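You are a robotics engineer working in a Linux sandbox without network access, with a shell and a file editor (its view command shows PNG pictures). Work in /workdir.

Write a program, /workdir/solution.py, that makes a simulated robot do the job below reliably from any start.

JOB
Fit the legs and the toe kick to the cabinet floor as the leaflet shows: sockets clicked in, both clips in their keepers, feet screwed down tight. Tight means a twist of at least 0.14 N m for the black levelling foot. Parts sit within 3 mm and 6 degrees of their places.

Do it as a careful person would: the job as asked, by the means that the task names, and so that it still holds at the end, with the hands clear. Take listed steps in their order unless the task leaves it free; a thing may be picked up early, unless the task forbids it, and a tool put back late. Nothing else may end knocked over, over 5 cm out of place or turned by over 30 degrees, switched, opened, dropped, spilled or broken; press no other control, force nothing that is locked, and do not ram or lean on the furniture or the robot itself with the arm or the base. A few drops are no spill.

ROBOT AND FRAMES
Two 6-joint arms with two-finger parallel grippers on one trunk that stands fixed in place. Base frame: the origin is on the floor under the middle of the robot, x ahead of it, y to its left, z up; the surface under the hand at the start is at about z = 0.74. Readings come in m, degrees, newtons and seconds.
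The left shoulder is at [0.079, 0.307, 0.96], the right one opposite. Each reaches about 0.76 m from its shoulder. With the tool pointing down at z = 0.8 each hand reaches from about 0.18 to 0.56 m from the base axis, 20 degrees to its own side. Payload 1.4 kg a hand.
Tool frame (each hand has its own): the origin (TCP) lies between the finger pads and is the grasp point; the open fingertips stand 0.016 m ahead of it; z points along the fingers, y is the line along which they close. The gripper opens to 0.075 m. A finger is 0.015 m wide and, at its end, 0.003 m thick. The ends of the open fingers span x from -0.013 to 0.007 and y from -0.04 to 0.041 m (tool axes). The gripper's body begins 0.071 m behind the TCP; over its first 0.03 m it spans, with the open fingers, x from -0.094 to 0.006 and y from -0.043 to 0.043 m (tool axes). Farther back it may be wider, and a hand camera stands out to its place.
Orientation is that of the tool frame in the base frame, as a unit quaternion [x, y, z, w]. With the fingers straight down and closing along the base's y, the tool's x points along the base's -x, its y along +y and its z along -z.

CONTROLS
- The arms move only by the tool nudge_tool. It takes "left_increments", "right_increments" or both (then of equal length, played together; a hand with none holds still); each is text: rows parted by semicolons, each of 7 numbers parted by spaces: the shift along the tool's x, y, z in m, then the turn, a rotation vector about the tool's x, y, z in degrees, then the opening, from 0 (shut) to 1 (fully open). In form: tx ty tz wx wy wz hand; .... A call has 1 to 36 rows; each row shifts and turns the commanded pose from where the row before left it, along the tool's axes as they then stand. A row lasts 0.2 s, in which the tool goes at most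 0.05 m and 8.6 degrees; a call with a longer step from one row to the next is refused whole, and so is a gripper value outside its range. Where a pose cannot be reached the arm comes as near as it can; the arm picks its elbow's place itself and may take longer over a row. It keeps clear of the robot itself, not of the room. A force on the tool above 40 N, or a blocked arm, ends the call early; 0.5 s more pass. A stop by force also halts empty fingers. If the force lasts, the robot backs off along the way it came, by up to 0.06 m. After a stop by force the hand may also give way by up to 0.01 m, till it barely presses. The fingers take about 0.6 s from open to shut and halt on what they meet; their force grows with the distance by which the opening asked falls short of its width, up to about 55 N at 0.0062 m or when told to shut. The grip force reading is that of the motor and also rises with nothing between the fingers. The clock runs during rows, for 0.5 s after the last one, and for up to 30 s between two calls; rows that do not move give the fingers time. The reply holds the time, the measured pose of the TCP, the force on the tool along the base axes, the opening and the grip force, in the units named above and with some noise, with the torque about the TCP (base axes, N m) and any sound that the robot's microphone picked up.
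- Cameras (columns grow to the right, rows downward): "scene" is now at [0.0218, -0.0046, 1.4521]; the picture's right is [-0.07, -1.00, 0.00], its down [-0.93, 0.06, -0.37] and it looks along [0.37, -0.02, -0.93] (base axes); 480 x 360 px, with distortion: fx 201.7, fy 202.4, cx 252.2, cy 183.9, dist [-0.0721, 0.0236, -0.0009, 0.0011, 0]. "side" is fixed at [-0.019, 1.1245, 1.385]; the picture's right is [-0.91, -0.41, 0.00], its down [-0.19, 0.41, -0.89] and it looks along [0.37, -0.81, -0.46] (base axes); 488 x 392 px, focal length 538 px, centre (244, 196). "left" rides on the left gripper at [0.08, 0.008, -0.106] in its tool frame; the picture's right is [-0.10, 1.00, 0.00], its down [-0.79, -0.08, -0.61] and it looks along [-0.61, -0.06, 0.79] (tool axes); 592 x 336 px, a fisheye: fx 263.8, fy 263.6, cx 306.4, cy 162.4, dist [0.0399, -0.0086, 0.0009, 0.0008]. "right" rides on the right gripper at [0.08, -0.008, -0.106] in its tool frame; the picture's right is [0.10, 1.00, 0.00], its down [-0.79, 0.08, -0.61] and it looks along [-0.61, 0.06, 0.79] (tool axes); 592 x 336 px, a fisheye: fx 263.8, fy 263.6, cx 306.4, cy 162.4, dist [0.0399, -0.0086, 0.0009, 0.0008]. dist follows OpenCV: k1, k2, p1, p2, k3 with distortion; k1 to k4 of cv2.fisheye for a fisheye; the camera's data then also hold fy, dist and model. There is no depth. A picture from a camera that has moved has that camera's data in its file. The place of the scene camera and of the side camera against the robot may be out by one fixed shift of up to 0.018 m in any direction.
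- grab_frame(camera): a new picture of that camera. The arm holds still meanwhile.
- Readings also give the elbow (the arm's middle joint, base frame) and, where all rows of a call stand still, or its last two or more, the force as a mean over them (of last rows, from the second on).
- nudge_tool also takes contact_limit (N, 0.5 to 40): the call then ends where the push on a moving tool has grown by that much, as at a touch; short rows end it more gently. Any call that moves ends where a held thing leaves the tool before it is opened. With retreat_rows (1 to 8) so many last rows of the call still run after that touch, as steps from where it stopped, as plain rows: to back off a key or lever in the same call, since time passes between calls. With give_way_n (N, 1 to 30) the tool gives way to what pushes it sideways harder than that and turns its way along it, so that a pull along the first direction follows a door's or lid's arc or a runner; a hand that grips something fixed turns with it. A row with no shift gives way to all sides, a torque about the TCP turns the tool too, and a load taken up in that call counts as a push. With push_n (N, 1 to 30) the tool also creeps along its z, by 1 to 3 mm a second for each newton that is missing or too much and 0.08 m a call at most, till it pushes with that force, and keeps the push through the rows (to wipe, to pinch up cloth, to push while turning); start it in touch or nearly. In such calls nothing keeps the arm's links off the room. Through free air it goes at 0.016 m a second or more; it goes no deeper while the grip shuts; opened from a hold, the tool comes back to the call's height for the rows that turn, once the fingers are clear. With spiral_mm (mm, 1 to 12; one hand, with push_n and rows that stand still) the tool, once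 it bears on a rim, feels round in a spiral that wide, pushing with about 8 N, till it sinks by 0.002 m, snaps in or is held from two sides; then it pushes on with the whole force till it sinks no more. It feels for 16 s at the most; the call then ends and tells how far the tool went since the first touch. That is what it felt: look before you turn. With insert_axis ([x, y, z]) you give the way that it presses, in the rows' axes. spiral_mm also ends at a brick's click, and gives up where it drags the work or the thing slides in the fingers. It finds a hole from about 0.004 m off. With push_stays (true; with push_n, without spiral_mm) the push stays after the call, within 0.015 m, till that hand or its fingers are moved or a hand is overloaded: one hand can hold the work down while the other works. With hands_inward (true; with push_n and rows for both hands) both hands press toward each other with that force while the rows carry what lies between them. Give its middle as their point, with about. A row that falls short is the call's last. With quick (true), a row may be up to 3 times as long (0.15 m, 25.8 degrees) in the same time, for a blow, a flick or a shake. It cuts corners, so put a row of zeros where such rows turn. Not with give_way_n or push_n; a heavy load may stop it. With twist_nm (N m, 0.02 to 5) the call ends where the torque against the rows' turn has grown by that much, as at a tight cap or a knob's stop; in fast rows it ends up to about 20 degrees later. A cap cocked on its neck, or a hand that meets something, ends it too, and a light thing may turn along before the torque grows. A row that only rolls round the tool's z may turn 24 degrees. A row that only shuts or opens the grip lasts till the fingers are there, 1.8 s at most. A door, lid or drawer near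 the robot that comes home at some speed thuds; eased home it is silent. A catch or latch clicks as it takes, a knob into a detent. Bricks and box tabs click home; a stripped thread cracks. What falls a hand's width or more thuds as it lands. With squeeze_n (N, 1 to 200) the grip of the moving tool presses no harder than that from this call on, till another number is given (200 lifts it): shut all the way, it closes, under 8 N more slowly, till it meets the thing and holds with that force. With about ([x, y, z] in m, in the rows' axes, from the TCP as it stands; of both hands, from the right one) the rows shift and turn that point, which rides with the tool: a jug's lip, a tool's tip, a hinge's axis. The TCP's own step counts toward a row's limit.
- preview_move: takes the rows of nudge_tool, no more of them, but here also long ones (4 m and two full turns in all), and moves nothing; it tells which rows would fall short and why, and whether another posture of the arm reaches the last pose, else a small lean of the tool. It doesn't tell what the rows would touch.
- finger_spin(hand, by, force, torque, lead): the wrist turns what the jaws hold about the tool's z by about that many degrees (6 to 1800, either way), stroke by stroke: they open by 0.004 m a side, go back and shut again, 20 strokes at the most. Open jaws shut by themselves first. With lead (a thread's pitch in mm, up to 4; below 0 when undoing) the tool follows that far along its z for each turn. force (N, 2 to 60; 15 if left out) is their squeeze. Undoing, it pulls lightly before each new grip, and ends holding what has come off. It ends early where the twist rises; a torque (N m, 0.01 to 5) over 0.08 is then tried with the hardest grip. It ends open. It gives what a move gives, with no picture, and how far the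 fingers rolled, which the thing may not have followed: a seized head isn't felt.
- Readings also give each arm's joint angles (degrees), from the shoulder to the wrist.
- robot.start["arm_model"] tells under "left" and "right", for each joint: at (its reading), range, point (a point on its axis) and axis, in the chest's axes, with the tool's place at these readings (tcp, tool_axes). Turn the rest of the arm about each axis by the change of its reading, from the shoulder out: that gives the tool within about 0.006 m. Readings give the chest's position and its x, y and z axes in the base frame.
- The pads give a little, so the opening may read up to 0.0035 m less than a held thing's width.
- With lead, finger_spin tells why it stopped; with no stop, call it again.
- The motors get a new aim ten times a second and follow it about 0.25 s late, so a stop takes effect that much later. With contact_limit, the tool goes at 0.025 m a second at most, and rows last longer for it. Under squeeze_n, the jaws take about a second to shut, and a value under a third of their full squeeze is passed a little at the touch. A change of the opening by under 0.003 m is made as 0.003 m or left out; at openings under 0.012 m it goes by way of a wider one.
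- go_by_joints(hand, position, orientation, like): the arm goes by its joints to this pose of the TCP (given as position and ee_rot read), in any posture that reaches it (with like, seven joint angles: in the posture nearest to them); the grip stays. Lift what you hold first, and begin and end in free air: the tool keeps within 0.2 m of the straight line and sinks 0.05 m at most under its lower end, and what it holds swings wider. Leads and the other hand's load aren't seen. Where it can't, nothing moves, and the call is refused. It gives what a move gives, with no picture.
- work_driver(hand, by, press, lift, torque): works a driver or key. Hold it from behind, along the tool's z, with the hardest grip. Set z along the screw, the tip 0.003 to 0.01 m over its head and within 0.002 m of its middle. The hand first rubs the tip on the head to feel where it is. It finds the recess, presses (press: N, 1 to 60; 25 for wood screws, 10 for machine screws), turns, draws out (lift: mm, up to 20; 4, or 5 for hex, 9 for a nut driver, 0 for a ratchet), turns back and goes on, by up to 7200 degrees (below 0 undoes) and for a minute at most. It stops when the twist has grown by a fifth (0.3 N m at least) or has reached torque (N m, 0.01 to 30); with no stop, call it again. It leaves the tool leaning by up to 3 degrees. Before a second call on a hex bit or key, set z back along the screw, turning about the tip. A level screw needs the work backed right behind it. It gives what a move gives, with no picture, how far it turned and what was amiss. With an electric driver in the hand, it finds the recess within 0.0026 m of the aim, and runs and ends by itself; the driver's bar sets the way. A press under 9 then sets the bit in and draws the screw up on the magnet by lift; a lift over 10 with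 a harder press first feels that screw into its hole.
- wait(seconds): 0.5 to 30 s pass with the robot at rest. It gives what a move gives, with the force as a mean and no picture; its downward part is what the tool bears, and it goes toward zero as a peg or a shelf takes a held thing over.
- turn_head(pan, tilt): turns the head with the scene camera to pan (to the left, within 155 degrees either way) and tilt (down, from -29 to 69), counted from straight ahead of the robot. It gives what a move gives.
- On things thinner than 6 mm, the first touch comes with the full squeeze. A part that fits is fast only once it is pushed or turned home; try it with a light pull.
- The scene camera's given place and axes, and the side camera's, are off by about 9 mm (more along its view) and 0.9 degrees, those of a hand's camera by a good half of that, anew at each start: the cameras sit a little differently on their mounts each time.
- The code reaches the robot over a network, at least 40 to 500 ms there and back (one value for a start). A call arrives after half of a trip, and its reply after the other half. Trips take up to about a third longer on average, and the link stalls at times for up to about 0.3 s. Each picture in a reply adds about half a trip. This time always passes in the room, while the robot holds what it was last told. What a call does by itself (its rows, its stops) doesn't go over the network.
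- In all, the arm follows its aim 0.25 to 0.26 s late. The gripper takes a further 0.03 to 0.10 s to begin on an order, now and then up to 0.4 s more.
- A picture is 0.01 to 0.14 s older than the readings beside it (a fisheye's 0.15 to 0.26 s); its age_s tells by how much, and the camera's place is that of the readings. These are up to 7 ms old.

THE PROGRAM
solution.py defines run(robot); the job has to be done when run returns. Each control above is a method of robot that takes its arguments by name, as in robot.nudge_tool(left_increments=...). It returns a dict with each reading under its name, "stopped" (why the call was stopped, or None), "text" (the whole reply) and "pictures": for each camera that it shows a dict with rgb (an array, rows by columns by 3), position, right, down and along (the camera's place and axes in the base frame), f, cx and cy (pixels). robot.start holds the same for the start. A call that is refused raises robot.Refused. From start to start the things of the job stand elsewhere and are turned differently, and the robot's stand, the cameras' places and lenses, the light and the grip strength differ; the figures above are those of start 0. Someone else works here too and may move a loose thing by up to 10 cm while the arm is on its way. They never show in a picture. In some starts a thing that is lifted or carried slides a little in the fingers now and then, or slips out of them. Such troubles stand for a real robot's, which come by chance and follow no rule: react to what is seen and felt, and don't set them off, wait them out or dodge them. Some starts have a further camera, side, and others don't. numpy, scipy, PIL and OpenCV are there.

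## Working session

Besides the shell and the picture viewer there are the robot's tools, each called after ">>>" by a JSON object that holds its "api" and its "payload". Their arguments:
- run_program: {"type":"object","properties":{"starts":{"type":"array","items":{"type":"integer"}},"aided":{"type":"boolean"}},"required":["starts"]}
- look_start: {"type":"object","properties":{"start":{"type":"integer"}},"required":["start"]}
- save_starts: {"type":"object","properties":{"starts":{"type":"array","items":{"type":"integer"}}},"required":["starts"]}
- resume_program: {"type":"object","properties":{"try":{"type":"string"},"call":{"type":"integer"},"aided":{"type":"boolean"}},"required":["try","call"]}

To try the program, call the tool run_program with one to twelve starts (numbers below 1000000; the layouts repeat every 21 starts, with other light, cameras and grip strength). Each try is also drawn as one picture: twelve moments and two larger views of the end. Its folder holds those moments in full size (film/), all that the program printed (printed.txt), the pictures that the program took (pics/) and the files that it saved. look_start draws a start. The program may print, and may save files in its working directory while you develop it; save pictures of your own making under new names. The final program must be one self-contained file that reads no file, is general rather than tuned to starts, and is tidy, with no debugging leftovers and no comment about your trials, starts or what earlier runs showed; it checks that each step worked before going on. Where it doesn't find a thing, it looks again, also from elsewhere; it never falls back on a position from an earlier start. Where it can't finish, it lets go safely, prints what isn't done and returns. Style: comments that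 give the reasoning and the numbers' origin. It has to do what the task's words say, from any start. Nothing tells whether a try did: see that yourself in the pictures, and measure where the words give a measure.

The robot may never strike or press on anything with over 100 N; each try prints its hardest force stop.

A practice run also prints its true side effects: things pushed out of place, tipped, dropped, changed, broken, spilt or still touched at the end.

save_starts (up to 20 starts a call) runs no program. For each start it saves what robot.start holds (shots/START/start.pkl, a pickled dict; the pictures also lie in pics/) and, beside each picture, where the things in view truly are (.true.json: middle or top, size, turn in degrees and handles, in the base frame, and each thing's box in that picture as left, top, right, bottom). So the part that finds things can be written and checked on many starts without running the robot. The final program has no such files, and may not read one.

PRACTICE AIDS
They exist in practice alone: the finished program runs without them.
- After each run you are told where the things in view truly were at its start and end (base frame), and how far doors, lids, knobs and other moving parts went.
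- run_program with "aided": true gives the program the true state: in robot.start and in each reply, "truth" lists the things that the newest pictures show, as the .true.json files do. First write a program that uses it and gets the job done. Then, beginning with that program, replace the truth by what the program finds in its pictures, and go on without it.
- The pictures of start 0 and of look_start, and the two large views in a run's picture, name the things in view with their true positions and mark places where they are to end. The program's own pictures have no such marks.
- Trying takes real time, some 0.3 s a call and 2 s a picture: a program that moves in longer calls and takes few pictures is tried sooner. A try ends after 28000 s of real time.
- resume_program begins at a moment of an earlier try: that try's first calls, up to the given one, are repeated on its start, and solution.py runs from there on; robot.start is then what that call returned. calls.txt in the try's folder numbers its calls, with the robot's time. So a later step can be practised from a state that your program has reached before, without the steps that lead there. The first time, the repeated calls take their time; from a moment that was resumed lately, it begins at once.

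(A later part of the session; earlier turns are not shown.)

```bash
cd /workdir && sed -n 1,330p src/p5_world.py
```

```text
# ------------------------------------------------------------------------------- calibration

class Calibration:
    """A Kalman filter over all that is off: for each arm its base, its joints' fixed errors,
    their errors that come and go with the posture, and the camera's mount; the head camera's
    mount; and the panel's pose. It also stands for the panel as the holder of fitted parts."""

    SIZE = 60
    FIXED = {"left": slice(0, 6), "right": slice(24, 30)}
    PASSING = {"left": slice(6, 12), "right": slice(30, 36)}
    BASE = {"left": slice(12, 18), "right": slice(36, 42)}
    MOUNT = {"left": slice(18, 24), "right": slice(42, 48), "scene": slice(48, 54)}
    PLACE = slice(54, 60)
    # Degrees. The task gives 2 to 6 at the fingertips; nearly all of it sits in the wrist.
    FIXED_SPREAD = np.array([0.5, 0.6, 0.6, 3, 3, 3])
    PASSING_SPREAD = np.array([0.07, 0.1, 0.1, 0.18, 0.18, 0.18])

    def __init__(self):
        self.x, self.P, self.panel = np.zeros(self.SIZE), np.zeros((self.SIZE,) * 2), None
        self.last_joints = {}
        for name in SIDES:
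            self.restart(self.FIXED[name], np.diag(self.FIXED_SPREAD ** 2))
            self.restart(self.PASSING[name], np.diag(self.PASSING_SPREAD ** 2))
            self.restart(self.BASE[name], spread((12, 4, 4), (0.4, 0.5, 0.2)))
            self.restart(self.MOUNT[name], spread((3, 3, 6), 0.4))
        self.restart(self.MOUNT["scene"], spread((9, 9, 14), 0.9))

    def restart(self, part, cov):
        self.x[part] = self.P[part] = self.P[:, part] = 0
        self.P[part, part] = cov

    def set_panel(self, X):
        self.panel = X
        self.restart(self.PLACE, spread((20, 20, 1), (0.1, 0.1, 3)))

    def loosen_panel(self, millimetres, degrees):
        self.P[self.PLACE, self.PLACE] += spread((millimetres, millimetres, 0), (0, 0, degrees))

    @property
    def pose(self):
        return self.panel @ twist(self.x[self.PLACE])

    def offsets(self, name, x=None):
        x = self.x if x is None else x
        return x[self.FIXED[name]] + x[self.PASSING[name]]

    def base(self, name, x=None):
        at = shoulder(SIDES[name])
        return shift(at) @ twist((self.x if x is None else x)[self.BASE[name]]) @ shift(-at)

    def correction(self, name, q, x=None):
        """What turns a pose as read into the true one."""
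        read, true = tool_at(SIDES[name], [q, q + self.offsets(name, x)])
        return self.base(name, x) @ true @ inverse(read)

    def mounted(self, view, x=None):
        return view.given @ twist((self.x if x is None else x)[self.MOUNT[view.name]])

    def camera(self, view, x=None):
        if view.name not in SIDES:
            return self.mounted(view, x)
        return self.correction(view.name, view.joints, x) @ self.mounted(view, x)

    def panel_in(self, view, x):
        return inverse(self.camera(view, x)) @ self.panel @ twist(x[self.PLACE])

    def base_in(self, view, x):
        return inverse(self.camera(view, x))

    def tool_in(self, view, x=None):
        return inverse(self.mounted(view, x)) @ view.tool

    def moved(self, name, q):
        """The passing errors are forgotten over some 30 degrees of travel."""
        keep = np.exp(-0.02 - norm(q - self.last_joints.get(name, q)) / 30)
        part = self.PASSING[name]
        self.last_joints[name] = q
        self.x[part] *= keep
        self.P[part] *= keep
        self.P[:, part] *= keep
        self.P[part, part] += (1 - keep ** 2) * np.diag(self.PASSING_SPREAD ** 2)

    def linear(self, predict, view, x):
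        X, H = predict(view, x), np.zeros((6, self.SIZE))
        parts = [table[view.name] for table in (self.FIXED, self.PASSING, self.BASE, self.MOUNT)
                 if view.name in table]
        for k in np.r_[(*parts, self.PLACE)]:
            D = inverse(X) @ predict(view, x + 1e-6 * np.eye(self.SIZE)[k])
            H[:, k] = D[[0, 1, 2, 2, 0, 1], [3, 3, 3, 1, 2, 0]] / 1e-6
        return X, H

    def expect(self, predict, view):
        """The pose in the camera that predict gives, and its covariance."""
        X, H = self.linear(predict, view, self.x)
        return X, H @ self.P @ H.T

    def learn(self, predict, view, fit):
        # Neighbouring edge points share their errors, hence half the information and a floor.
        noise = np.linalg.inv(fit.info / 2 + np.eye(6)) + spread_in(spread(0.15, 0.04), fit.X)
        X, cov = self.expect(predict, view)
        miss = untwist(inverse(X) @ fit.X)
        if view.name in SIDES and miss @ np.linalg.solve(cov + noise, miss) > 20:
            # A surprise: under load or at full stretch the joints give way by up to a degree.
            part = self.PASSING[view.name]
            self.P[part, part] += np.diag((5 * self.PASSING_SPREAD) ** 2)
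        x = self.x
        for _ in range(3):
            X, H = self.linear(predict, view, x)
            gain = self.P @ H.T @ np.linalg.inv(H @ self.P @ H.T + noise)
            before, x = x, self.x + gain @ (untwist(inverse(X) @ fit.X) + H @ (x - self.x))
            if np.abs(H @ (x - before)).max() < 0.005:
                break
        rest = np.eye(self.SIZE) - gain @ H
        self.x, self.P = x, rest @ self.P @ rest.T + gain @ noise @ gain.T
        view.pose = self.camera(view)


# ------------------------------------------------------------------------------- height maps
# Seen from above, in cells of 2 mm; rows run along x.

CELL, MAP_CORNER, MAP_SHAPE = 0.002, np.array([-0.1, -0.85]), (575, 850)
MAP_XY = MAP_CORNER + CELL * np.stack(np.indices(MAP_SHAPE), -1)
# The slab that carries the arms; it can overhang the table.
PLATFORM = Shape([box((-74, 166), (-430, 430), (797, 857), BLACK)], DARK)
ARM_BASES = Shape([Tube(1000 * shoulder(side)[:2], 58, (857, 1040), BLACK) for side in SIDES.values()], DARK)


def cells(points):
    k = ((points[..., :2] - MAP_CORNER) / CELL + 0.5).astype(np.int32)
    return np.clip(k[..., 0], 0, MAP_SHAPE[0] - 1), np.clip(k[..., 1], 0, MAP_SHAPE[1] - 1)


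def largest(mask):
    _, labels, stats, _ = cv2.connectedComponentsWithStats(mask.astype(np.uint8))
    return labels == 1 + stats[1:, cv2.CC_STAT_AREA].argmax() if len(stats) > 1 else labels > 0


def filled(mask):
    """The convex hull of a mask."""
    out = np.zeros(mask.shape, np.uint8)
    if mask.any():
        cv2.fillConvexPoly(out, cv2.convexHull(cv2.findNonZero(mask.astype(np.uint8))), 1)
    return out > 0


def stamp(heights, shape, X):
    """Raise a height map to the tops of a shape's solids."""
    for solid in shape.solids:
        points = carry(X, solid.points)
        hull = cv2.convexHull(np.stack(cells(points)[::-1], -1))
        x, y, w, h = cv2.boundingRect(hull)
        patch = cv2.fillConvexPoly(np.zeros((h, w), np.float32), hull - np.int32([x, y]),
                                   float(points[:, 2].max()))
        np.maximum(heights[y:y + h, x:x + w], patch, out=heights[y:y + h, x:x + w])


class Obstacles:
    """A height map, widened by each of some clearances."""

    CLEARANCES = (0.002, 0.004, 0.008, 0.014, 0.022)

    def __init__(self, heights):
        self.maps = []
        for step in np.diff((0,) + self.CLEARANCES):
            heights = cv2.dilate(heights, disc(round(step / CELL)))
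            self.maps.append(heights)

    def level(self, points, margin):
        """How many of the clearances each cloud keeps while it stays a margin above the map."""
        rows, columns = cells(points)
        flat, z = rows * MAP_SHAPE[1] + columns, points[..., 2] - margin
        level, alive = np.zeros(len(points), int), np.arange(len(points))
        for heights in self.maps:
            alive = alive[(z[alive] > heights.ravel()[flat[alive]]).all(-1)]
            level[alive] += 1
        return level


# ------------------------------------------------------------------------------------- scene

class Scene:
    """What is known of the table, and the ways to learn it from pictures."""

    def __init__(self, robot):
        self.robot, self.calibration = robot, Calibration()
        self.arms, self.things, self.mats = {}, [], {}
        self.mat = self.fixed = None
        self.numbers = itertools.count()
        self.snapped, self.last_loss = False, np.array([0.2, 0, TABLE])

    @property
    def panel(self):
        return self.calibration.pose

    def loose(self, kind=None):
        return [t for t in self.things if t.holder is None and kind in (None, t.kind)]

    def missing(self):
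        return [k for k in LEAFLET_ORDER if sum(t.kind is k for t in self.things) < k.count]

    def heights(self, without=()):
        heights = self.fixed.copy()
        stamp(heights, PANEL, self.panel)
        for thing in self.things:
            if thing not in without and thing.holder in (None, self.calibration):
                stamp(heights, thing.kind.shape, thing.pose)
        return heights

    def support(self, point):
        """Height of the level on which a thing at this point would rest."""
        x, y, _ = np.abs(carry(inverse(self.panel), point))
        return self.panel[2, 3] if x < 0.19 and y < 0.12 else TABLE

    def sunk(self, kind, pose):
        """How far a part at this pose would reach into what it stands on."""
        points = carry(pose, kind.points)
        return max(0, min(map(self.support, points[::8])) - points[:, 2].min())

    def picture(self, name):
        arm = self.arms.get(name)
        if arm:
            # A picture is up to 0.26 s old, and a stretched arm is slow to come to rest.
            arm.call("wait", seconds=0.5 if arm.joints[2] > 45 else 2)
        view = View(self.robot.grab_frame(camera=name)["pictures"][name], self.mats.get(name))
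        view.name, view.number, self.mats[name] = name, next(self.numbers), view.mat
        if arm:
            view.joints, view.tool, view.width = arm.joints, arm.read_pose, arm.width
            view.given = arm.read_pose @ arm.mount
            self.calibration.moved(name, arm.joints)
        view.pose = self.calibration.camera(view)
        return view

    def standing(self, without=()):
        """All that is known, with its pose."""
        posed = [(PLATFORM, LEVEL)] + [(t.kind.shape, t.pose) for t in self.things if t not in without]
        if self.calibration.panel is not None and PANEL not in without:
            posed.append((PANEL, self.panel))
        return posed

    def bodies(self, view, without=()):
        """All that is known to stand in a picture, posed in its camera's frame."""
        posed = [(shape, inverse(view.pose) @ X) for shape, X in self.standing(without)]
        if view.name in SIDES:
            tool = self.calibration.tool_in(view)
            posed.append((HOUSING, tool))
            posed += [(FINGERS[s], tool @ shift([0, s * view.width / 2, 0])) for s in FINGERS]
        return [(shape, X) for shape, X in posed if carry(X, shape.middle)[2] > -shape.radius]

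    # -- calibrating

    def see_fingers(self, view):
        """The fingers' place in the picture tells how the camera sits on its mount."""
        X, cov = self.calibration.expect(self.calibration.tool_in, view)
        fit = best_fit(view, finger_pair(view.width), X, cov + spread(0.3, 0.1), [(HOUSING, X)], 10)
        if fit.quality > 0.45:
            self.calibration.learn(self.calibration.tool_in, view, fit)

    def see_platform(self, view):
        """The robot's own platform tells how the head camera sits."""
        X, cov = self.calibration.expect(self.calibration.base_in, view)
        fit = max((Fit(view, PLATFORM, X, 1.5 * cov, seed=seed) for seed in range(8)), key=lambda f: f.score)
        if fit.quality > 0.5:
            # The arms hide its ends, so the fit says little of its place along the front edge.
            fit.info = np.linalg.inv(np.linalg.inv(fit.info + np.eye(6)) + spread((0, 25, 0), 0))
            self.calibration.learn(self.calibration.base_in, view, fit)

    def fit_panel(self, view, slack):
        """Sockets that have clicked in count as part of the panel: they hide its holes, and they
        show well where its edges are hidden."""
        sockets = [t for t in self.things if t.kind is SOCKETS and t.done]
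        X, cov = self.calibration.expect(self.calibration.panel_in, view)
        cov = 1.5 * cov + spread((slack[0], slack[0], 0.3), (0.05, 0.05, slack[1])) + spread_in(spread(2, 0.3), X)
        return best_fit(view, panel_with(sockets), X, cov, self.bodies(view, [PANEL, *sockets]), 5, enough=0.55)

    def see_panel(self, view):
        """Calibrate on the panel, allowing for a shove if it is not where it was.
        None if too little of it can show in this picture."""
        for slack in ((0.3, 0.05), (4, 1.5)):
            fit = self.fit_panel(view, slack)
            if fit.outline.weight.sum() < 40:
                return None
            if fit.quality > 0.45 and fit.score > 0.4:
                if slack[0] > 1:
                    self.calibration.loosen_panel(*slack)
                self.calibration.learn(self.calibration.panel_in, view, fit)
                return True
        return False

    # -- the whole table, from the head

    def from_above(self, view, layer, z):
        """A layer of the picture as a map of the level z."""
        uv = view.show(np.dstack([MAP_XY, np.full(MAP_SHAPE, z)])).astype(np.float32)
        return cv2.remap(layer.astype(np.float32), uv, None, cv2.INTER_LINEAR)

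    def map_mat(self, view):
        """The mat, and the leaflet: the large white area that reaches into it from behind."""
        green = np.uint8(self.from_above(view, view.classes[MAT], TABLE) > 0.5)
        green = cv2.morphologyEx(green, cv2.MORPH_OPEN, disc(6))
        mat = filled(green & largest(cv2.dilate(green, disc(30))))
        # It may go on for some 6 cm where the platform hides it.
        hidden = self.from_above(view, view.cover([(PLATFORM, inverse(view.pose))], 3), TABLE) > 0.5
        mat |= hidden & np.roll(mat, -30, 0)
        white = (self.from_above(view, view.classes[WHITE], TABLE) > 0.5) & mat & (MAP_XY[..., 0] > 0.4)
        self.leaflet = np.uint8(filled(largest(cv2.morphologyEx(np.uint8(white), cv2.MORPH_CLOSE, disc(3)))))
        self.mat = cv2.erode(np.uint8(mat), disc(5)) > cv2.dilate(self.leaflet, disc(3))

    def find_panel(self, view):
        """The best match of a wooden rectangle, then the way round that suits its holes."""
        wood = self.from_above(view, view.classes[WOOD], TABLE + PANEL_THICKNESS) * self.mat
        wood, matches = wood[::2, ::2].astype(np.float32), []
        for heading in range(0, 180, 3):
            x, y, _ = np.abs(carry(rot(2, -heading), grid((-240, 240), (-240, 240), (0, 0), 4))).T
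            outside = np.maximum(x - 0.19, y - 0.12).reshape(121, 121)
            match = cv2.filter2D(wood, -1, np.float32(np.where(outside < 0, 1, -1.0 * (outside < 0.016))))
            matches.append((match.max(), heading, np.unravel_index(match.argmax(), match.shape)))
        _, heading, cell = max(matches)
        X = shift([*MAP_XY[::2, ::2][cell], TABLE + PANEL_THICKNESS]) @ rot(2, heading)
        holes = mm(*((x + peg, y, 0) for x, y in SOCKET_PLACES for peg in (-24, 24)))
        cov, others = spread((4, 4, 8), (0.7, 0.7, 1.5)), self.bodies(view, [PANEL, *self.things])
        fit = best_fit(view, PANEL, inverse(view.pose) @ X, cov, others)
        if self.calibration.panel is None:
            half = min(rot(2, [0, 180]),
                       key=lambda R: lookup(view.tone, view.pixels(carry(fit.X @ R, holes)))[:, 0].sum())
        else:
            half = min(rot(2, [0, 180]), key=lambda R: gap(X @ R, self.panel)[1])
        fit = best_fit(view, PANEL, fit.X @ half, cov, others)
        if fit.quality < 0.35:
```

```bash
cd /workdir && sed -n 330,560p src/p5_world.py; cat src/p7_survey.py
```

```text
        if fit.quality < 0.35:
            raise Trouble("the panel is not to be seen")
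        self.calibration.set_panel(X @ half)
        self.calibration.learn(self.calibration.panel_in, view, fit)

    def map_fixtures(self, view):
        """Heights of what never moves: the table, the wooden holders, the leaflet and the robot."""
        self.fixed = np.full(MAP_SHAPE, TABLE, np.float32)
        wood = view.classes[WOOD] * ~view.cover(self.bodies(view, self.loose(SOCKETS) + self.loose(FEET)), 3)
        wood = ((self.from_above(view, wood, TABLE + 0.012) > 0.5) & self.mat).astype(np.uint8)
        wood = cv2.morphologyEx(cv2.morphologyEx(wood, cv2.MORPH_OPEN, disc(3)), cv2.MORPH_CLOSE, disc(13))
        # The sockets' rack is broad and 14 mm high, the feet's channel narrow and 19 mm.
        rack = cv2.dilate(cv2.morphologyEx(wood, cv2.MORPH_OPEN, disc(14)), disc(8))
        self.fixed += wood * np.where(rack, 0.014, 0.019)
        # The leaflet leans back by about 35 degrees and is 0.25 m high. Only at its foot does
        # the map show it as wide as it is.
        columns = np.flatnonzero(self.leaflet.any(0))
        if len(columns) > 50:
            x, y = MAP_XY[self.leaflet.argmax(0)[columns], columns][len(columns) // 4:-len(columns) // 4].T
            slope, offset = np.polyfit(y, x, 1)
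            behind, along = MAP_XY @ [1, -slope] - offset + 0.004, MAP_XY @ [slope, 1]
            foot = along[(self.leaflet > 0) & (behind < 0.04)]
            within = (behind > 0) & (along > foot.min() - 0.004) & (along < foot.max() + 0.004)
            self.fixed += within * np.minimum(0.02 + 1.7 * behind, 0.3)
        stamp(self.fixed, PLATFORM, LEVEL)
        stamp(self.fixed, ARM_BASES, LEVEL)

    # -- single things

    def see(self, view, thing, *slacks, least=0.42, changes=()):
        """Measure a thing near its known pose. True if the picture bears it out. A wider slack
        is tried unless a narrower one has fitted plainly, and has to fit distinctly better."""
        guess, best = inverse(view.pose) @ thing.pose, None
        held = thing.holder in self.arms.values()
        # The glossy board, and a part in the hand's shade, take on the colours around them.
        colour = 0.3 if thing.kind is BOARDS or held else 0.6
        for slack in slacks:
            fit = best_fit(view, thing.kind.shape, guess, thing.cov + slack, self.bodies(view, [thing]), 3)
            if fit.score > least and fit.support > 15 and fit.colours()[0] > colour:
                best, least = fit, fit.score + (0.13 if held else 0.05)
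                if fit.score > 0.68:
                    break
        if best is None:
            return False
        # Most close views show neither end of the board, and a fitted leg cannot turn.
        if thing.kind is not BOARDS and thing.holder is not self.calibration:
            changes = thing.kind.subtle
        best = best.scanned(changes)
        X = best.X.copy()
        if thing.kind in (SOCKETS, LEGS, CLIPS):
            # From near by, their bevelled edges make these seem 1.3 mm farther off than they are.
            X[:3, 3] -= 0.0013 * unit(carry(X, thing.kind.shape.middle))
        thing.put(view.pose @ X)
        thing.cov, thing.seen_from, thing.seen_in = best.narrowed(), norm(X[:3, 3]), view.number
        return True

    def see_standing(self, view, thing, changes=()):
        """Measure a thing that is known to stand upright on the table or the panel. A view that
        shows little must not undo a better one, so it is first taken not to have moved."""
        X = thing.pose
        thing.put(shift([*X[:2, 3], self.support(X[:3, 3])]) @ rot(2, thing.heading))
        thing.cov[2:5] = thing.cov[:, 2:5] = 0
        return self.see(view, thing, spread((0.1, 1, 0.5), (0.15, 0.15, 0.3)), spread((6, 6, 0.5), (0.15, 0.15, 3)),
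                        least=0.48, changes=changes)

    def unhidden(self, eye, thing, bodies):
        """Which of a thing's points these bodies leave in sight of an eye."""
        points = carry(inverse(eye) @ thing.pose, thing.kind.points)
        return cast([(shape, inverse(eye) @ X) for shape, X in bodies], unit(points))[0] > norm(points) - 0.003

    def in_view(self, view, thing):
        """The share of a thing that nothing known hides and that lies inside the picture."""
        points = carry(inverse(view.pose) @ thing.pose, thing.kind.points)
        bodies = [(shape, view.pose @ X) for shape, X in self.bodies(view, [thing])]
        return (self.unhidden(view.pose, thing, bodies) & view.inside(view.pixels(points)) & (points[:, 2] > 0)).mean()

    def has_left(self, view, thing):
        """Whether a thing's place is in plain view and lacks its colour."""
        mask = view.silhouette(thing.kind.shape, inverse(view.pose) @ thing.pose) > 0
        return self.in_view(view, thing) > 0.6 and view.likeness(thing.kind.shape)[mask].mean() < 0.45

    def resting_slack(self, thing, millimetres, degrees):
        """Doubt about a resting thing: mostly in its place and heading."""
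        return spread_in(spread((millimetres, millimetres, 1.5), (1, 1, degrees)),
                         inverse(upright(thing.pose)))

    def review(self, view, wanted=None, near=0.42):
        """Measure again the loose things in plain view, and a wanted one even if it is partly
        hidden; forget those that are not there, and find those that are missing."""
        doubted = []
        for thing in sorted(self.loose(), key=lambda t: norm(t.middle - view.pose[:3, 3])):
            distance = norm(thing.middle - view.pose[:3, 3])
            shown = self.in_view(view, thing) if distance < near else 0
            if thing.kind is BOARDS:
                if shown > 0.2:
                    thing.doubts = 0 if self.see_standing(view, thing) else thing.doubts + (thing is wanted)
                if thing.doubts > 1:
                    self.things.remove(thing)
            # Kind and rest are decided anew whenever the camera has come much nearer.
            elif shown > (0.4 if thing is wanted else 0.8) and (
                    distance < 0.7 * thing.seen_from
                    or not self.see(view, thing, self.resting_slack(thing, 2.5, 3), least=0.5)
                    or self.sunk(thing.kind, thing.pose) > 0.007):
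                self.things.remove(thing)
                doubted.append(thing)
        self.find(view, SMALL_KINDS, near)
        # Against the leaflet or the panel a part is hard to find afresh. It is kept if it still
        # fits, and for two more looks if at least its colour is still there.
        for thing in doubted:
            if all(norm(other.middle - thing.middle) > 0.035 for other in self.loose()):
                fits = self.see(view, thing, self.resting_slack(thing, 5, 8), least=0.55)
                thing.doubts = 0 if fits else thing.doubts + 1
                if fits or (thing.doubts < 3 and not self.has_left(view, thing)):
                    self.things.append(thing)
        for thing in self.loose():
            if thing.seen_in == view.number:
                self.ground(view, thing)

    def ground(self, view, thing):
        """Correct a thing's measured pose by how it has to rest."""
        # A leg, foot or clip that seems nearly upright is so exactly, as nothing could prop it.
        if thing.kind in (LEGS, FEET, CLIPS) and tilt(thing.pose) < 9:
            middle = thing.kind.shape.middle
            thing.put(shift(thing.middle) @ rot(2, thing.heading) @ shift(-middle))
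        # If it seems sunk, either the distance or the camera's height is off: half each.
        sight = view.pose[:3, 3] - thing.middle
        thing.put(shift(self.sunk(thing.kind, thing.pose) * (sight / sight[2] + UP) / 2) @ thing.pose)

    def find(self, view, kinds, near):
        """Explain the blobs of these kinds' colours that no known thing accounts for."""
        uv = np.dstack(np.meshgrid(*(np.arange(1.5, n, 4) for n in view.size)))
        free = ~view.cover(self.bodies(view, [] if kinds == (BOARDS,) else [PANEL]), 2)

        def over_mat(height):
            ground = view.on_level(uv, TABLE + height)
            within = self.mat[cells(ground)] & view.inside(uv, 0) & (norm(ground - view.pose[:3, 3]) < near + 0.15)
            return np.kron(within, np.ones((4, 4), bool)) & free

        # A part stands on the mat, but its top may show against the leaflet.
        tried = ~over_mat(0.015)
        allowed = ~tried | over_mat(0.05)
        likeness = np.max([view.likeness(k.shape) for k in kinds], 0)
        for _ in range(24):
            mask = cv2.morphologyEx(np.uint8((likeness > 0.5) & allowed & ~tried), cv2.MORPH_OPEN,
                                    disc(3 if view.fisheye else 1))
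            blob = largest(mask)
            if not blob.any():
                return
            centre = np.argwhere(blob).mean(0)[::-1]
            reach = norm(view.on_level(centre, TABLE + 0.02) - view.pose[:3, 3])
            # The smallest part, a clip on its side, shows some 900 square mm.
            small = blob.sum() * (reach / view.focal[0]) ** 2 < 4e-4
            thing = None if small or reach > near else self.explain(view, blob, allowed, kinds)
            if thing is None:
                tried |= blob
                continue
            thing.seen_in = view.number
            self.add(thing)
            allowed &= ~view.cover([(thing.kind.shape, inverse(view.pose) @ thing.pose)], 2)
            self.ground(view, thing)
            if kinds == (BOARDS,):
                return

    def add(self, thing):
        """Two things cannot share a place; and one too many means that another has gone."""
        for old in self.loose():
            if norm(old.middle - thing.middle) < (0.06 if old.seen_from > 0.6 > thing.seen_from
                                                  and old.kind is thing.kind else 0.025):
                self.things.remove(old)
        self.things.append(thing)

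    def explain(self, view, blob, allowed, kinds):
        """The kind and resting pose that best explain a blob, or a part of it."""
        x, y, w, h = cv2.boundingRect(np.uint8(blob))
        centre, to_camera = np.argwhere(blob).mean(0)[::-1], inverse(view.pose)
        floor = self.support(view.on_level(centre, TABLE + 0.03))
        others, fits = self.bodies(view), []
        for kind in kinds:
            shape, likeness = kind.shape, view.likeness(kind.shape)
            if (likeness[blob] > 0.7).mean() < 0.15:
                continue
            pixels = view.focal[0] / norm(view.on_level(centre, floor + 0.04) - view.pose[:3, 3])
            half = int(1.25 * shape.radius * pixels) + 2
            votes = np.pad((2 * likeness - 1) * allowed, half).astype(np.float32)
            window, matches = votes[y:y + h + 2 * half, x:x + w + 2 * half], []
            for R, unusual in kind.poses(3 if kind is BOARDS else 15):
                middle = carry(R, shape.middle)

                def pose_at(uv):
                    return shift(view.on_level(uv, floor + middle[2]) - middle) @ R

                template = view.silhouette(shape, to_camera @ pose_at(centre), centre - half, (2 * half + 1,) * 2)
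                match = cv2.matchTemplate(window, np.float32(template), cv2.TM_CCORR)
                _, most, _, at = cv2.minMaxLoc(match)
                matches.append((most / blob.sum() - unusual, unusual, pose_at(np.add(at, (x, y)) * 1.0)))
            chosen = []
            for value, unusual, X in sorted(matches, key=lambda m: -m[0]):
                if len(chosen) < 4 and all(min(gap(X @ S, Y)[1] for S in kind.alike) > 22 for Y in chosen):
                    chosen.append(X)
                    fits.append((value, unusual, kind, X))
        best = None
        for value, unusual, kind, X in sorted(fits, key=lambda f: -f[0])[:7]:
            turn = 2 if kind is BOARDS else 7
            cov = spread_in(spread((3, 3, 4), (2, 2, turn)), inverse(upright(X) @ shift(kind.shape.middle)))
            fit = Fit(view, kind.shape, to_camera @ X, cov, others, 3)
            share, shown, shading = fit.colours()
            mask = view.silhouette(kind.shape, fit.X) * allowed
            value = ((2 * view.likeness(kind.shape) - 1) * mask).sum() / blob.sum()
            value = 0.7 * value + fit.score + 0.5 * share + 0.3 * shading - unusual
            if view.fisheye:
                value -= (self.sunk(kind, view.pose @ fit.X) / 0.02) ** 2
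            # The board's glossy face may mirror the mat, but then its long edges are plain.
            sound = fit.score > 0.55 and share > 0.5 and shown > 0.4 if kind is BOARDS else \
                fit.score > 0.42 and share > 0.7 and shown > 0.55
            if sound and fit.support > 10 + 15 * view.fisheye and (best is None or value > best[0]):
                best = value, kind, fit
        if best is None:
            return None
        kind, fit = best[1], best[2].scanned(best[1].subtle)
        return Thing(kind, view.pose @ fit.X, fit.narrowed(), norm(fit.X[:3, 3]))


# ------------------------------------------------------------------------------------ survey

class Survey(Scene):
    """The scene together with the arms that go and look at it."""

    def __init__(self, robot):
        super().__init__(robot)
        self.arms = {name: Arm(name, self) for name in SIDES}

    def views(self, point, distance, thing=None, count=3, facing=0 * UP):
        """Hand pictures of a place, each from another side, the best first: from where the
        others hide little of a given thing, and along or against a given direction."""
        obstacles, choices, eyes = Obstacles(self.heights()), [], []
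        for arm in self.arms.values():
            poses, costs, _ = arm.view_points(point, distance, obstacles)
            for k in np.argsort(costs)[:40 * (arm.load is None)]:
                eye = carry(poses[k], CAMERA_PLACE)
                hidden = 0 if thing is None else 1 - self.unhidden(shift(eye), thing, self.standing([thing])).mean()
                askew = norm(np.cross(unit((eye - point) * [1, 1, 0]), facing))
                choices.append((costs[k] + 6 * hidden + 2 * askew + 0.6 * arm.parked, eye, arm, poses[k]))
        for _, eye, arm, pose in sorted(choices, key=lambda choice: choice[0]):
            if count and all(norm(eye - used) > 0.08 for used in eyes):
                eyes.append(eye)
                try:
                    arm.travel(pose, FULL_OPENING)
                except Trouble:
                    if len(eyes) > 3:
                        raise
                    continue
                count -= 1
                view = self.picture(arm.name)
                self.see_panel(view)
                yield view

    def overview(self):
        for arm in self.arms.values():
            arm.park()
        return self.picture("scene")

    def begin(self, pan):
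        self.calibration, self.things = Calibration(), []
        # The hands start well above the table and go outward and back from there.
        for arm in self.arms.values():
            ends = joints_for(arm.side, np.array([arm.aim, arm.home]))
            arm.follow(thinned(tool_at(arm.side, np.linspace(*ends, 30))))
        self.robot.turn_head(pan=pan, tilt=62)
        view = self.picture("scene")
        self.see_platform(view)
        self.map_mat(view)
        self.find_panel(view)
        self.map_fixtures(view)
        for arm in self.arms.values():
            self.calibrate(arm)
        # Now that the hands have placed the panel, the head's picture can be placed by it.
        view.pose = self.calibration.camera(view)
        self.map_mat(view)
        self.find(view, (BOARDS,), 2)
        self.find(view, SMALL_KINDS, 2)
        self.map_fixtures(view)

    def calibrate(self, arm):
        """Views of the panel with the wrist turned three ways sort out the joints' errors."""
        for roll in (0, 70, -70):
            poses, costs, rolls = arm.view_points(self.panel[:3, 3] + mm(-30, 60 * arm.side, 0), 0.19,
                                                  Obstacles(self.heights()))
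            arm.travel(poses[np.argmin(costs + np.abs(rolls - roll) / 15)])
            view = self.picture(arm.name)
            self.see_fingers(view)
            self.see_panel(view)

    def inspect(self):
        """Take a closer look at what only the head has seen, from the right to the left."""
        for _ in range(14):
            rough = [t for t in self.loose() if t.seen_from > 0.6 and t.kind is not BOARDS]
            if not rough:
                return
            thing = min(rough, key=lambda t: t.middle[1])
            near = [t.middle for t in rough if norm(t.middle - thing.middle) < 0.16]
            for view in self.views(np.mean(near, 0), 0.16, count=1):
                self.review(view)
            thing.seen_from = min(thing.seen_from, 0.59)

    def look_round(self):
        """See from the head what has changed on the table."""
        view = self.overview()
        if not self.see_panel(view):
            self.find_panel(view)
            self.inspect_panel()
        self.things = [t for t in self.things if t.holder is not None or not self.has_left(view, t)]
        if BOARDS in self.missing():
            self.find(view, (BOARDS,), 2)
        self.find(view, SMALL_KINDS, 2)
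        self.inspect()

    def inspect_panel(self):
        for _ in self.views(self.panel[:3, 3], 0.19, count=2):
            pass

    def search(self, wanting):
        """Go over the table with the hand cameras for as long as some kinds are wanting."""
        places = [p for p in grid((220, 660), (-480, 480), (750, 750), 240) if self.mat[cells(p)]]
        for point in [self.last_loss] + sorted(places, key=lambda p: norm(p - self.last_loss)):
            for view in self.views(point, 0.14, count=1) if wanting() else ():
                self.review(view)
                if BOARDS in wanting():
                    self.find(view, (BOARDS,), 0.6)
```

```bash
cd /workdir && RAW=2 S=1.1 C=2 python3 rv.py 068_start173 30 31 35 38 39 43 >/dev/null; cat src/p4_kinds.py
```

```text
# ------------------------------------------------------------------------------------ grasps

# The middle of the pads' last 16 mm, in the tool frame: this point goes on the part.
PAD = mm(-2, 0, 8)
FINGERTIP = mm(2, 0, 16.5)
FULL_OPENING = 0.075


def grid(x, y, z, step):
    """Points that fill a box (mm)."""
    axes = [np.linspace(a, b, int(np.ceil(abs(b - a) / step)) + 1) for a, b in (x, y, z)]
    return mm(*itertools.product(*axes))


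def finger_points():
    """Points on a finger's outside, closer together toward the tip."""
    sections = np.array(FINGER_SECTIONS)[::-1]
    rings = []
    for z in (16.5, 12.5, 7, 0, -9, -20, -32, -45, -57, -66):
        back, front, thick = (np.interp(z, sections[:, 0], sections[:, k]) for k in (1, 2, 3))
        rings.append(grid((back, front), (0, thick), (z, z), 7 if z > -10 else 22))
    return np.vstack(rings)


FINGER_POINTS = finger_points()
CAMERA_PLACE = mm(80, 0, -106)
# Housing, wrist motors and the camera's stalk. The camera is a 24 mm cube, 8 mm to the arm's side.
BODY_POINTS = np.vstack([grid((-94, 12), (-46, 46), (-68, -68), 23),
                         grid((-94, 12), (-46, 46), (-101, -101), 46),
                         grid((-80, -8), (-36, 36), (-195, -125), 36),
                         grid((-120, -120), (-30, 30), (-195, -140), 60),
                         grid((30, 60), (0, 0), (-110, -110), 15)])
CAMERA_POINTS = carry(shift(CAMERA_PLACE) @ rot(1, -37.5), grid((-12, 12), (-13, 13), (-24, 0), 26))


def hand_points(opening, side=0):
    one = FINGER_POINTS + [0, opening / 2, 0]
    return np.vstack([one, one * [1, -1, 1], BODY_POINTS, CAMERA_POINTS + mm(0, 8 * side, 0)])


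class Kind:
    """A kind of part: how it can lie and how it can be held.

    Order: how many turns about its z leave it the same (24 stands for round).
    Stroke: how far it goes down from its first touch to its seat (mm).
    Rests: (turn from upright, period of its heading, how unusual it is).
    Pinches: (heading of the closing line, point between the pads in mm, width in mm, cost);
    those that cost more than 1 are too weak for fitting and serve to bring a part nearer.
    Subtle: changes of its pose that only a small piece of its outline shows.
    """

    def __init__(self, name, shape, count, order, stroke, rests, pinches, subtle=()):
        self.name, self.shape, self.count, self.stroke = name, shape, count, stroke / 1000
        self.subtle = subtle
        self.alike = rot(2, np.arange(order) * 360 / order)
        self.rests = [(shift(-carry(R, shape.points)[:, 2].min() * UP) @ R, period, unusual)
                      for R, period, unusual in rests]
        self.points = np.vstack([run[0] for solid in shape.solids
                                 for run in solid.edges(UP, max(0.008, shape.radius / 12))])
        hulls = [ConvexHull(solid.points).equations for solid in shape.solids]
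        grasps, widths, costs = [], [], []
        for (heading, point, width, cost), flip in itertools.product(pinches, (0, 180)):
            if (heading + flip) % 360 >= 360 / order:
                continue
            # Every way round the closing line on which the hand itself is clear of the part.
            ring = hand_pose(mm(*point), heading + flip - 90, np.arange(-180, 180, 7.5)) @ shift(-PAD)
            cloud = carry(ring, hand_points(width / 1000 + 0.004))
            inside = [(cloud @ h[:, :3].T + h[:, 3]).max(-1).min(-1) < 0.0007 for h in hulls]
            for grasp in ring[~np.any(inside, 0)]:
                grasps.append(grasp)
                widths.append(width / 1000)
                costs.append(cost)
        self.grasps, self.widths, self.costs = np.array(grasps), np.array(widths), np.array(costs)
        # Seen from less than some 30 degrees off its axis, a part hides its lower end and its lean.
        eyes = unit(carry(self.grasps, [CAMERA_PLACE])[:, 0])
        self.blindness = np.maximum(32 - np.degrees(np.arccos(eyes[:, 2])), 0) / 5 * (stroke > 0)

    def held_as(self, X, width):
        """This kind with only the one grasp in which a hand has it."""
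        kind = copy.copy(self)
        kind.grasps, kind.widths, kind.costs = inverse(X)[None], np.array([width]), np.zeros(1)
        return kind

    def poses(self, step):
        """Its resting poses on a level at the origin, each with how unusual it is."""
        return [(rot(2, heading) @ R, unusual) for R, period, unusual in self.rests
                for heading in np.arange(0, period, step)]


# A socket balances on its pegs or leans on them and the plate's edge, by 31 degrees.
SOCKETS = Kind("socket", SOCKET, 4, 2, 11,
               [(LEVEL, 180, 0), (rot(0, 31), 360, 0.02), (rot(0, 92), 360, 0.08), (rot(0, 180), 180, 0.08)],
               [(0, (0, 0, 18), 42.4, 0), (90, (0, 0, 17), 42.4, 0.3)]
               + [(0, (0, y, 18), 42.4, 3) for y in (-14, 14)]
               + [(90, (x, 0, 18), 42.4, 3) for x in (-14, 14)] + [(0, (0, 0, 2), 69.6, 4)])
# Seen from its end it hides a peg, and is measured twice as badly.
SOCKETS.blindness += 2 * np.abs(SOCKETS.grasps[:, 1, 1])
LEGS = Kind("leg", LEG, 4, 4, 16,
            [(LEVEL, 90, 0), (rot(0, 180), 90, 0.08)]
            + [(rot(0, 90) @ rot(2, roll), 360, 0.08) for roll in (0, 30, 60)],
            [(heading, (0, 0, 56), 32, 0) for heading in range(0, 90, 15)],
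            subtle=rot(2, np.arange(-42, 46, 6)))
# A foot stands on its stud, or leans on stud and rim by 45 degrees.
FEET = Kind("foot", FOOT, 4, 24, 14.6,
            [(LEVEL, 1, 0), (rot(0, 45), 360, 0.05), (rot(0, 90), 360, 0.08), (rot(0, 180), 1, 0.1)],
            [(0, (0, 0, 24.5), 47.6, 0), (0, (0, 0, 20), 47.6, 3)])
CLIPS = Kind("clip", CLIP, 2, 1, 62,
             [(LEVEL, 360, 0), (rot(0, 180), 360, 0.08)]
             + [(rot(1, 90 * side) @ rot(2, 15 * side), 360, 0.08) for side in (1, -1)],
             [(heading, (0, 0, 12.5), 42.6, abs(heading) / 60) for heading in range(-45, 46, 15)]
             + [(0, (0, -36, 13), 20, 2)] + [(90, (x, -10.8, z), 64, 3) for x in (-7, 7) for z in (7, 13)])
BOARDS = Kind("toe kick", BOARD, 1, 1, 0,
              [(LEVEL, 360, 0)],
              [(90, (x, 0, z), 16, abs(x) / 40 + (z - 60) / 60) for x in (-24, -12, 0, 12, 24) for z in (60, 72)]
              + [(0, (x, 17.5, 25), 28, 4) for x in (-130, 130)],
              subtle=shift(grid((-100, 100), (0, 0), (0, 0), 2.5)))
SMALL_KINDS = (SOCKETS, LEGS, FEET, CLIPS)
LEAFLET_ORDER = (SOCKETS, LEGS, BOARDS, CLIPS, FEET)


class Thing:
    """A part. X is its pose in its holder: the base (None), a hand or the panel."""

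    def __init__(self, kind, X, cov, seen_from):
        self.kind, self.X, self.cov, self.holder = kind, X, cov, None
        self.seen_from, self.seen_in, self.doubts, self.done = seen_from, None, 0, False

    @property
    def pose(self):
        return self.X if self.holder is None else self.holder.pose @ self.X

    @property
    def middle(self):
        return carry(self.pose, self.kind.shape.middle)

    @property
    def heading(self):
        return np.degrees(np.arctan2(self.pose[1, 0], self.pose[0, 0]))

    @property
    def tip(self):
        """Its lower end, in its holder's frame."""
        return carry(self.X, self.kind.shape.points[:, 2].min() * UP)

    def put(self, pose):
        self.X = pose if self.holder is None else inverse(self.holder.pose) @ pose

    def hand_to(self, holder):
        pose, self.holder = self.pose, holder
        self.put(pose)
```

View /workdir/tmp/a.png

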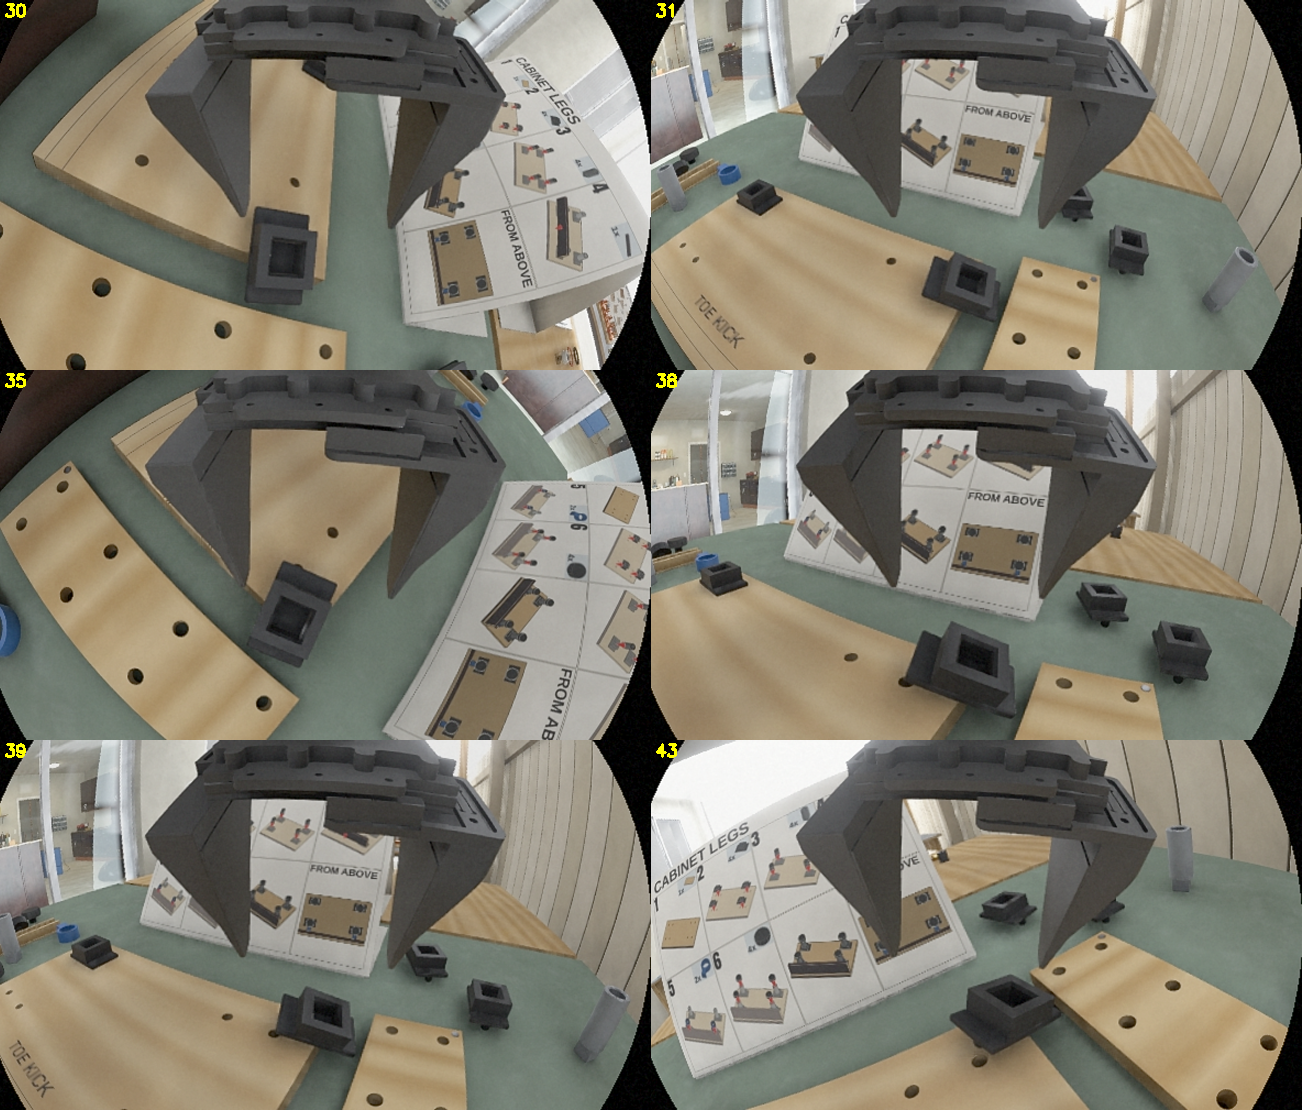

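```bash
cd /workdir && sed -n 150,336p src/p3_vision.py
```

```text
        rays = view.rays(np.vstack([uv + across / 4, uv - across / 4]))
        depth, stuff, who, normal = (a.reshape((2, len(uv)) + a.shape[1:])
                                     for a in cast([(shape, X), *others], rays))
        distance = norm(points)
        pixel = distance / view.focal[0]
        same = stuff[0] == stuff[1]
        seen = (depth.min(0) > distance - 4 * pixel) \
            & ((who == 0) & (np.abs(depth - distance) < 6 * pixel)).any(0) \
            & ~(same & ((normal[0] * normal[1]).sum(-1) > 0.9) & (np.ptp(depth, axis=0) < 0.004))
        # What stands in front is not known exactly, so keep some pixels clear of it.
        k = np.flatnonzero(seen)
        around = np.vstack([uv[k] + clear * v[k] for v in (across, -across, along, -along)])
        seen[k] = cast(others, view.rays(around))[0].reshape(4, -1).min(0) > distance[k] - 0.004

        # Against the unknown background the shape's own colour has to end; between two known
        # stuffs the tone has to step their way; at a crease any step will do, but counts less.
        contrast = (TONES[stuff[0]] - TONES[stuff[1]]) * TONE_WEIGHT
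        self.inward = ((who[1] < 0).astype(float) - (who[0] < 0))[seen]
        self.own = ((who[0] == 0).astype(float) - (who[1] == 0))[seen]
        self.signed = (norm(contrast) > 0.55)[seen] & (self.inward == 0)
        self.contrast = unit(contrast)[seen]
        self.weight = weight[seen] * np.where(self.signed | (self.inward != 0), 1, 0.4)
        self.uv, self.across, self.local = uv[seen], across[seen], local[seen]
        # How each point moves in the picture with a twist of the shape.
        slide = np.stack([view.pixels(points[seen] + 1e-5 * axis) - self.uv for axis in R.T], -1) / 1e-5
        self.motion = np.concatenate([slide, np.cross(self.local[:, None], slide)], -1)
        self.normal_motion = np.einsum("ni,nik->nk", self.across, self.motion)

    def evidence(self, steps, some=slice(None)):
        """How well steps of the four layers, across the edge, suit the points."""
        size = norm(steps[..., :3])
        signed = 1.5 * (steps[..., :3] * self.contrast[some]).sum(-1) - 0.5 * size
        inward = self.inward[some]
        return np.where(inward != 0, size * np.clip(3 * steps[..., 3] * inward, 0, 1),
                        np.where(self.signed[some], np.maximum(signed, 0), size))

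    def snap(self, view, shape, reach):
        """Offset to the best edge within reach of each point, and its strength from 0 to 1."""
        at = np.arange(-reach - 1, reach + 1.01, 0.25)
        uv = self.uv + at[:, None, None] * self.across
        along = self.across[:, ::-1] * [1, -1]

        def steps(image):
            profile = sum(lookup(image, uv + k * along) for k in (-1, 0, 1)) / 3
            return profile[8:] - profile[:-8]

        at, e = at[4:-4, None], self.evidence(steps(view.layers(shape, 0)))
        peak = np.zeros(e.shape, bool)
        peak[1:-1] = (e[1:-1] >= e[:-2]) & (e[1:-1] > e[2:])
        value = peak * e / (e + 0.15) * np.exp(-0.5 * (at / reach) ** 2)
        best = value.argmax(0), np.arange(len(self.uv))
        # The logarithm pulls an edge to its dark side, so the place comes from plain values.
        plain = steps(view.rgb)
        plain = (plain * unit(plain[best])).sum(-1) * (np.abs(at - at[best[0], 0]) < 1.01)
        top = np.maximum(plain - 0.7 * plain.max(0), 0) + 1e-9
        offset = (top * at).sum(0) / top.sum(0) - ROUNDED * self.own
        return offset, (value[best] > 0) * e[best] ** 2 / (e[best] ** 2 + 0.012)


class Fit:
    """The pose X (camera frame) near a guess at which a shape's outline suits the picture.

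    Quality is the share of the outline that lies on edges, support that share's length in
    points, info the inverse covariance that the picture alone gives.
    """

    def __init__(self, view, shape, guess, cov, others=(), clear=2, seed=0):
        self.view, self.shape, self.guess, self.cov = view, shape, guess, cov
        self.others, self.clear = others, clear
        values, vectors = np.linalg.eigh(cov)
        # The search runs in z, which is counted in standard deviations of the guess.
        self.scale = vectors * np.sqrt(np.maximum(values, 0))
        self.quality = self.support = self.score = 0
        self.info = np.zeros((6, 6))
        if self.move(np.zeros(6)) and self.search(np.random.default_rng(seed)):
            self.refine()

    def move(self, z):
        self.z, self.X = z, self.guess @ twist(self.scale @ z)
        self.outline = Outline(self.view, self.shape, self.X, self.others, self.clear)
        return len(self.outline.uv) >= 10

    def search(self, rng):
        """Random search, coarse to fine, on ever less blurred pictures."""
        o = self.outline
        moves = o.normal_motion @ self.scale
        values, axes = np.linalg.eigh(moves.T @ (moves * o.weight[:, None]) / o.weight.sum())
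        pixels = np.sqrt(np.maximum(values, 1e-9))
        reach, count = 1.3 * pixels[-1], 800
        while reach > 1:
            o = self.outline
            blur = float(np.clip(np.round(reach / 2) / 2, 1, 4))
            image = self.view.layers(self.shape, blur)
            some = slice(None, None, 1 + len(o.uv) // 150)
            motion, side = (o.motion[some] @ self.scale).reshape(-1, 6).T, blur * o.across[some]

            def value(dz):
                uv = o.uv[some] + (dz @ motion).reshape(len(dz), -1, 2)
                e = o.evidence(lookup(image, uv + side) - lookup(image, uv - side), some)
                return (e / (e + 0.25)) @ o.weight[some] / o.weight[some].sum() \
                    - 0.004 * ((self.z + dz) ** 2).sum(1)

            width = np.minimum(1.2, reach / pixels) * (pixels > blur / 2)
            tries = np.vstack([np.zeros(6), rng.normal(size=(count, 6)) * width @ axes.T])
            for narrow in (1, 0.5):
                best = tries[np.argsort(-value(tries))[:6]]
                near = rng.normal(size=(180, 6)) * np.minimum(width, narrow * blur / pixels) @ axes.T
                tries = np.vstack([best, np.repeat(best, 30, 0) + near])
            if not self.move(self.z + tries[value(tries).argmax()]):
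                return False
            reach, count = reach / 3, 250
        return True

    def refine(self):
        """Robust least squares on the distances to the nearest edges."""
        for reach in (2.5, 1.75, 1.75):
            o = self.outline
            offset, strength = o.snap(self.view, self.shape, reach)
            moves, dz = o.normal_motion @ self.scale, np.zeros(6)
            for width in (1.5, 1, 0.7, 0.7):
                w = 1.5 * o.weight * strength / (1 + ((offset - moves @ dz) / width) ** 2) ** 2
                dz = np.linalg.solve(moves.T @ (moves * w[:, None]) + np.eye(6),
                                     moves.T @ (w * offset) - self.z)
            if reach < 2 and np.abs(moves @ dz).max() < 0.4:
                self.z = self.z + dz
                self.X = self.guess @ twist(self.scale @ self.z)
                break
            if not self.move(self.z + dz):
                return
        self.support = o.weight @ (strength * np.exp(-0.5 * ((offset - moves @ dz) / 0.8) ** 2))
        self.quality = self.support / o.weight.sum()
        self.score = self.quality - 0.003 * self.z @ self.z
        self.info = o.normal_motion.T @ (o.normal_motion * w[:, None])

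    def colours(self):
        """Of the pixels that the shape should cover: the share that has its colours, the share
        that nothing hides, and how much of their shading its faces explain."""
        view, shape = self.view, self.shape
        uv = np.argwhere(view.silhouette(shape, self.X))[:, ::-1]
        uv = uv[view.inside(uv)]
        uv = uv[::1 + len(uv) // 900]
        rays = view.rays(uv.astype(float))
        depth, stuff, who, normal = cast([(shape, self.X)], rays)
        seen = (who == 0) & (depth < cast(self.others, rays)[0] + 0.002)
        if seen.sum() < 8:
            return 0, 0, 0
        classes, tone = (layer[uv[seen, 1], uv[seen, 0]] for layer in (view.classes.transpose(1, 2, 0), view.tone))
        # Only where the shape has several stuffs does it matter which lies where.
        right = np.where(stuff[seen] == WOOD, classes[:, WOOD] + 0.4 * classes[:, BROWN],
                         classes @ shape.looks - shape.looks[WOOD] * classes[:, WOOD])
        # Pixels on the outline are mixed with the background and say nothing of the shading.
        pure = (right > 0.9) & (cv2.erode(view.silhouette(shape, self.X), disc(2))[uv[seen, 1], uv[seen, 0]] > 0)
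        faces, light = np.c_[normal[seen][pure], np.ones(pure.sum())], tone[pure, 0]
        shading = 1 - (light - faces @ np.linalg.lstsq(faces, light, rcond=None)[0]).var() / (light.var() + 1e-4) \
            if pure.sum() > 30 else 0
        return right.mean(), seen.sum() / (who == 0).sum(), shading

    def scanned(self, changes):
        """This fit, or a better one after one of some changes to its pose: those that move too
        little of the outline for the search to notice. It has to gain some edge points."""
        def gain(change):
            outline = Outline(self.view, self.shape, self.X @ change, self.others, self.clear)
            if len(outline.uv) < 10:
                return -np.inf
            offset, strength = outline.snap(self.view, self.shape, 1.75)
            return outline.weight @ (strength * np.exp(-0.5 * (offset / 0.8) ** 2) - 0.4)

        if not len(changes):
            return self
        best = max(changes, key=gain)
        if gain(best) < gain(LEVEL) + 1:
            return self
        fit = Fit(self.view, self.shape, self.X @ best, self.cov / 4, self.others, self.clear)
        fit.cov = self.cov
        return fit if fit.quality > self.quality - 0.03 else self

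    def narrowed(self):
        """What is left of the guess's covariance; neighbouring points share their errors."""
        return np.linalg.solve(self.cov @ self.info / 3 + np.eye(6), self.cov)


def best_fit(view, shape, guess, cov, others=(), clear=2, enough=0.62):
    """A fit that is repeated with other random draws unless it is plainly good."""
    fits = []
    while len(fits) < 3 and not (fits and max(f.score for f in fits) > enough):
        fits.append(Fit(view, shape, guess, cov, others, clear, seed=len(fits)))
    return max(fits, key=lambda f: f.score)
```

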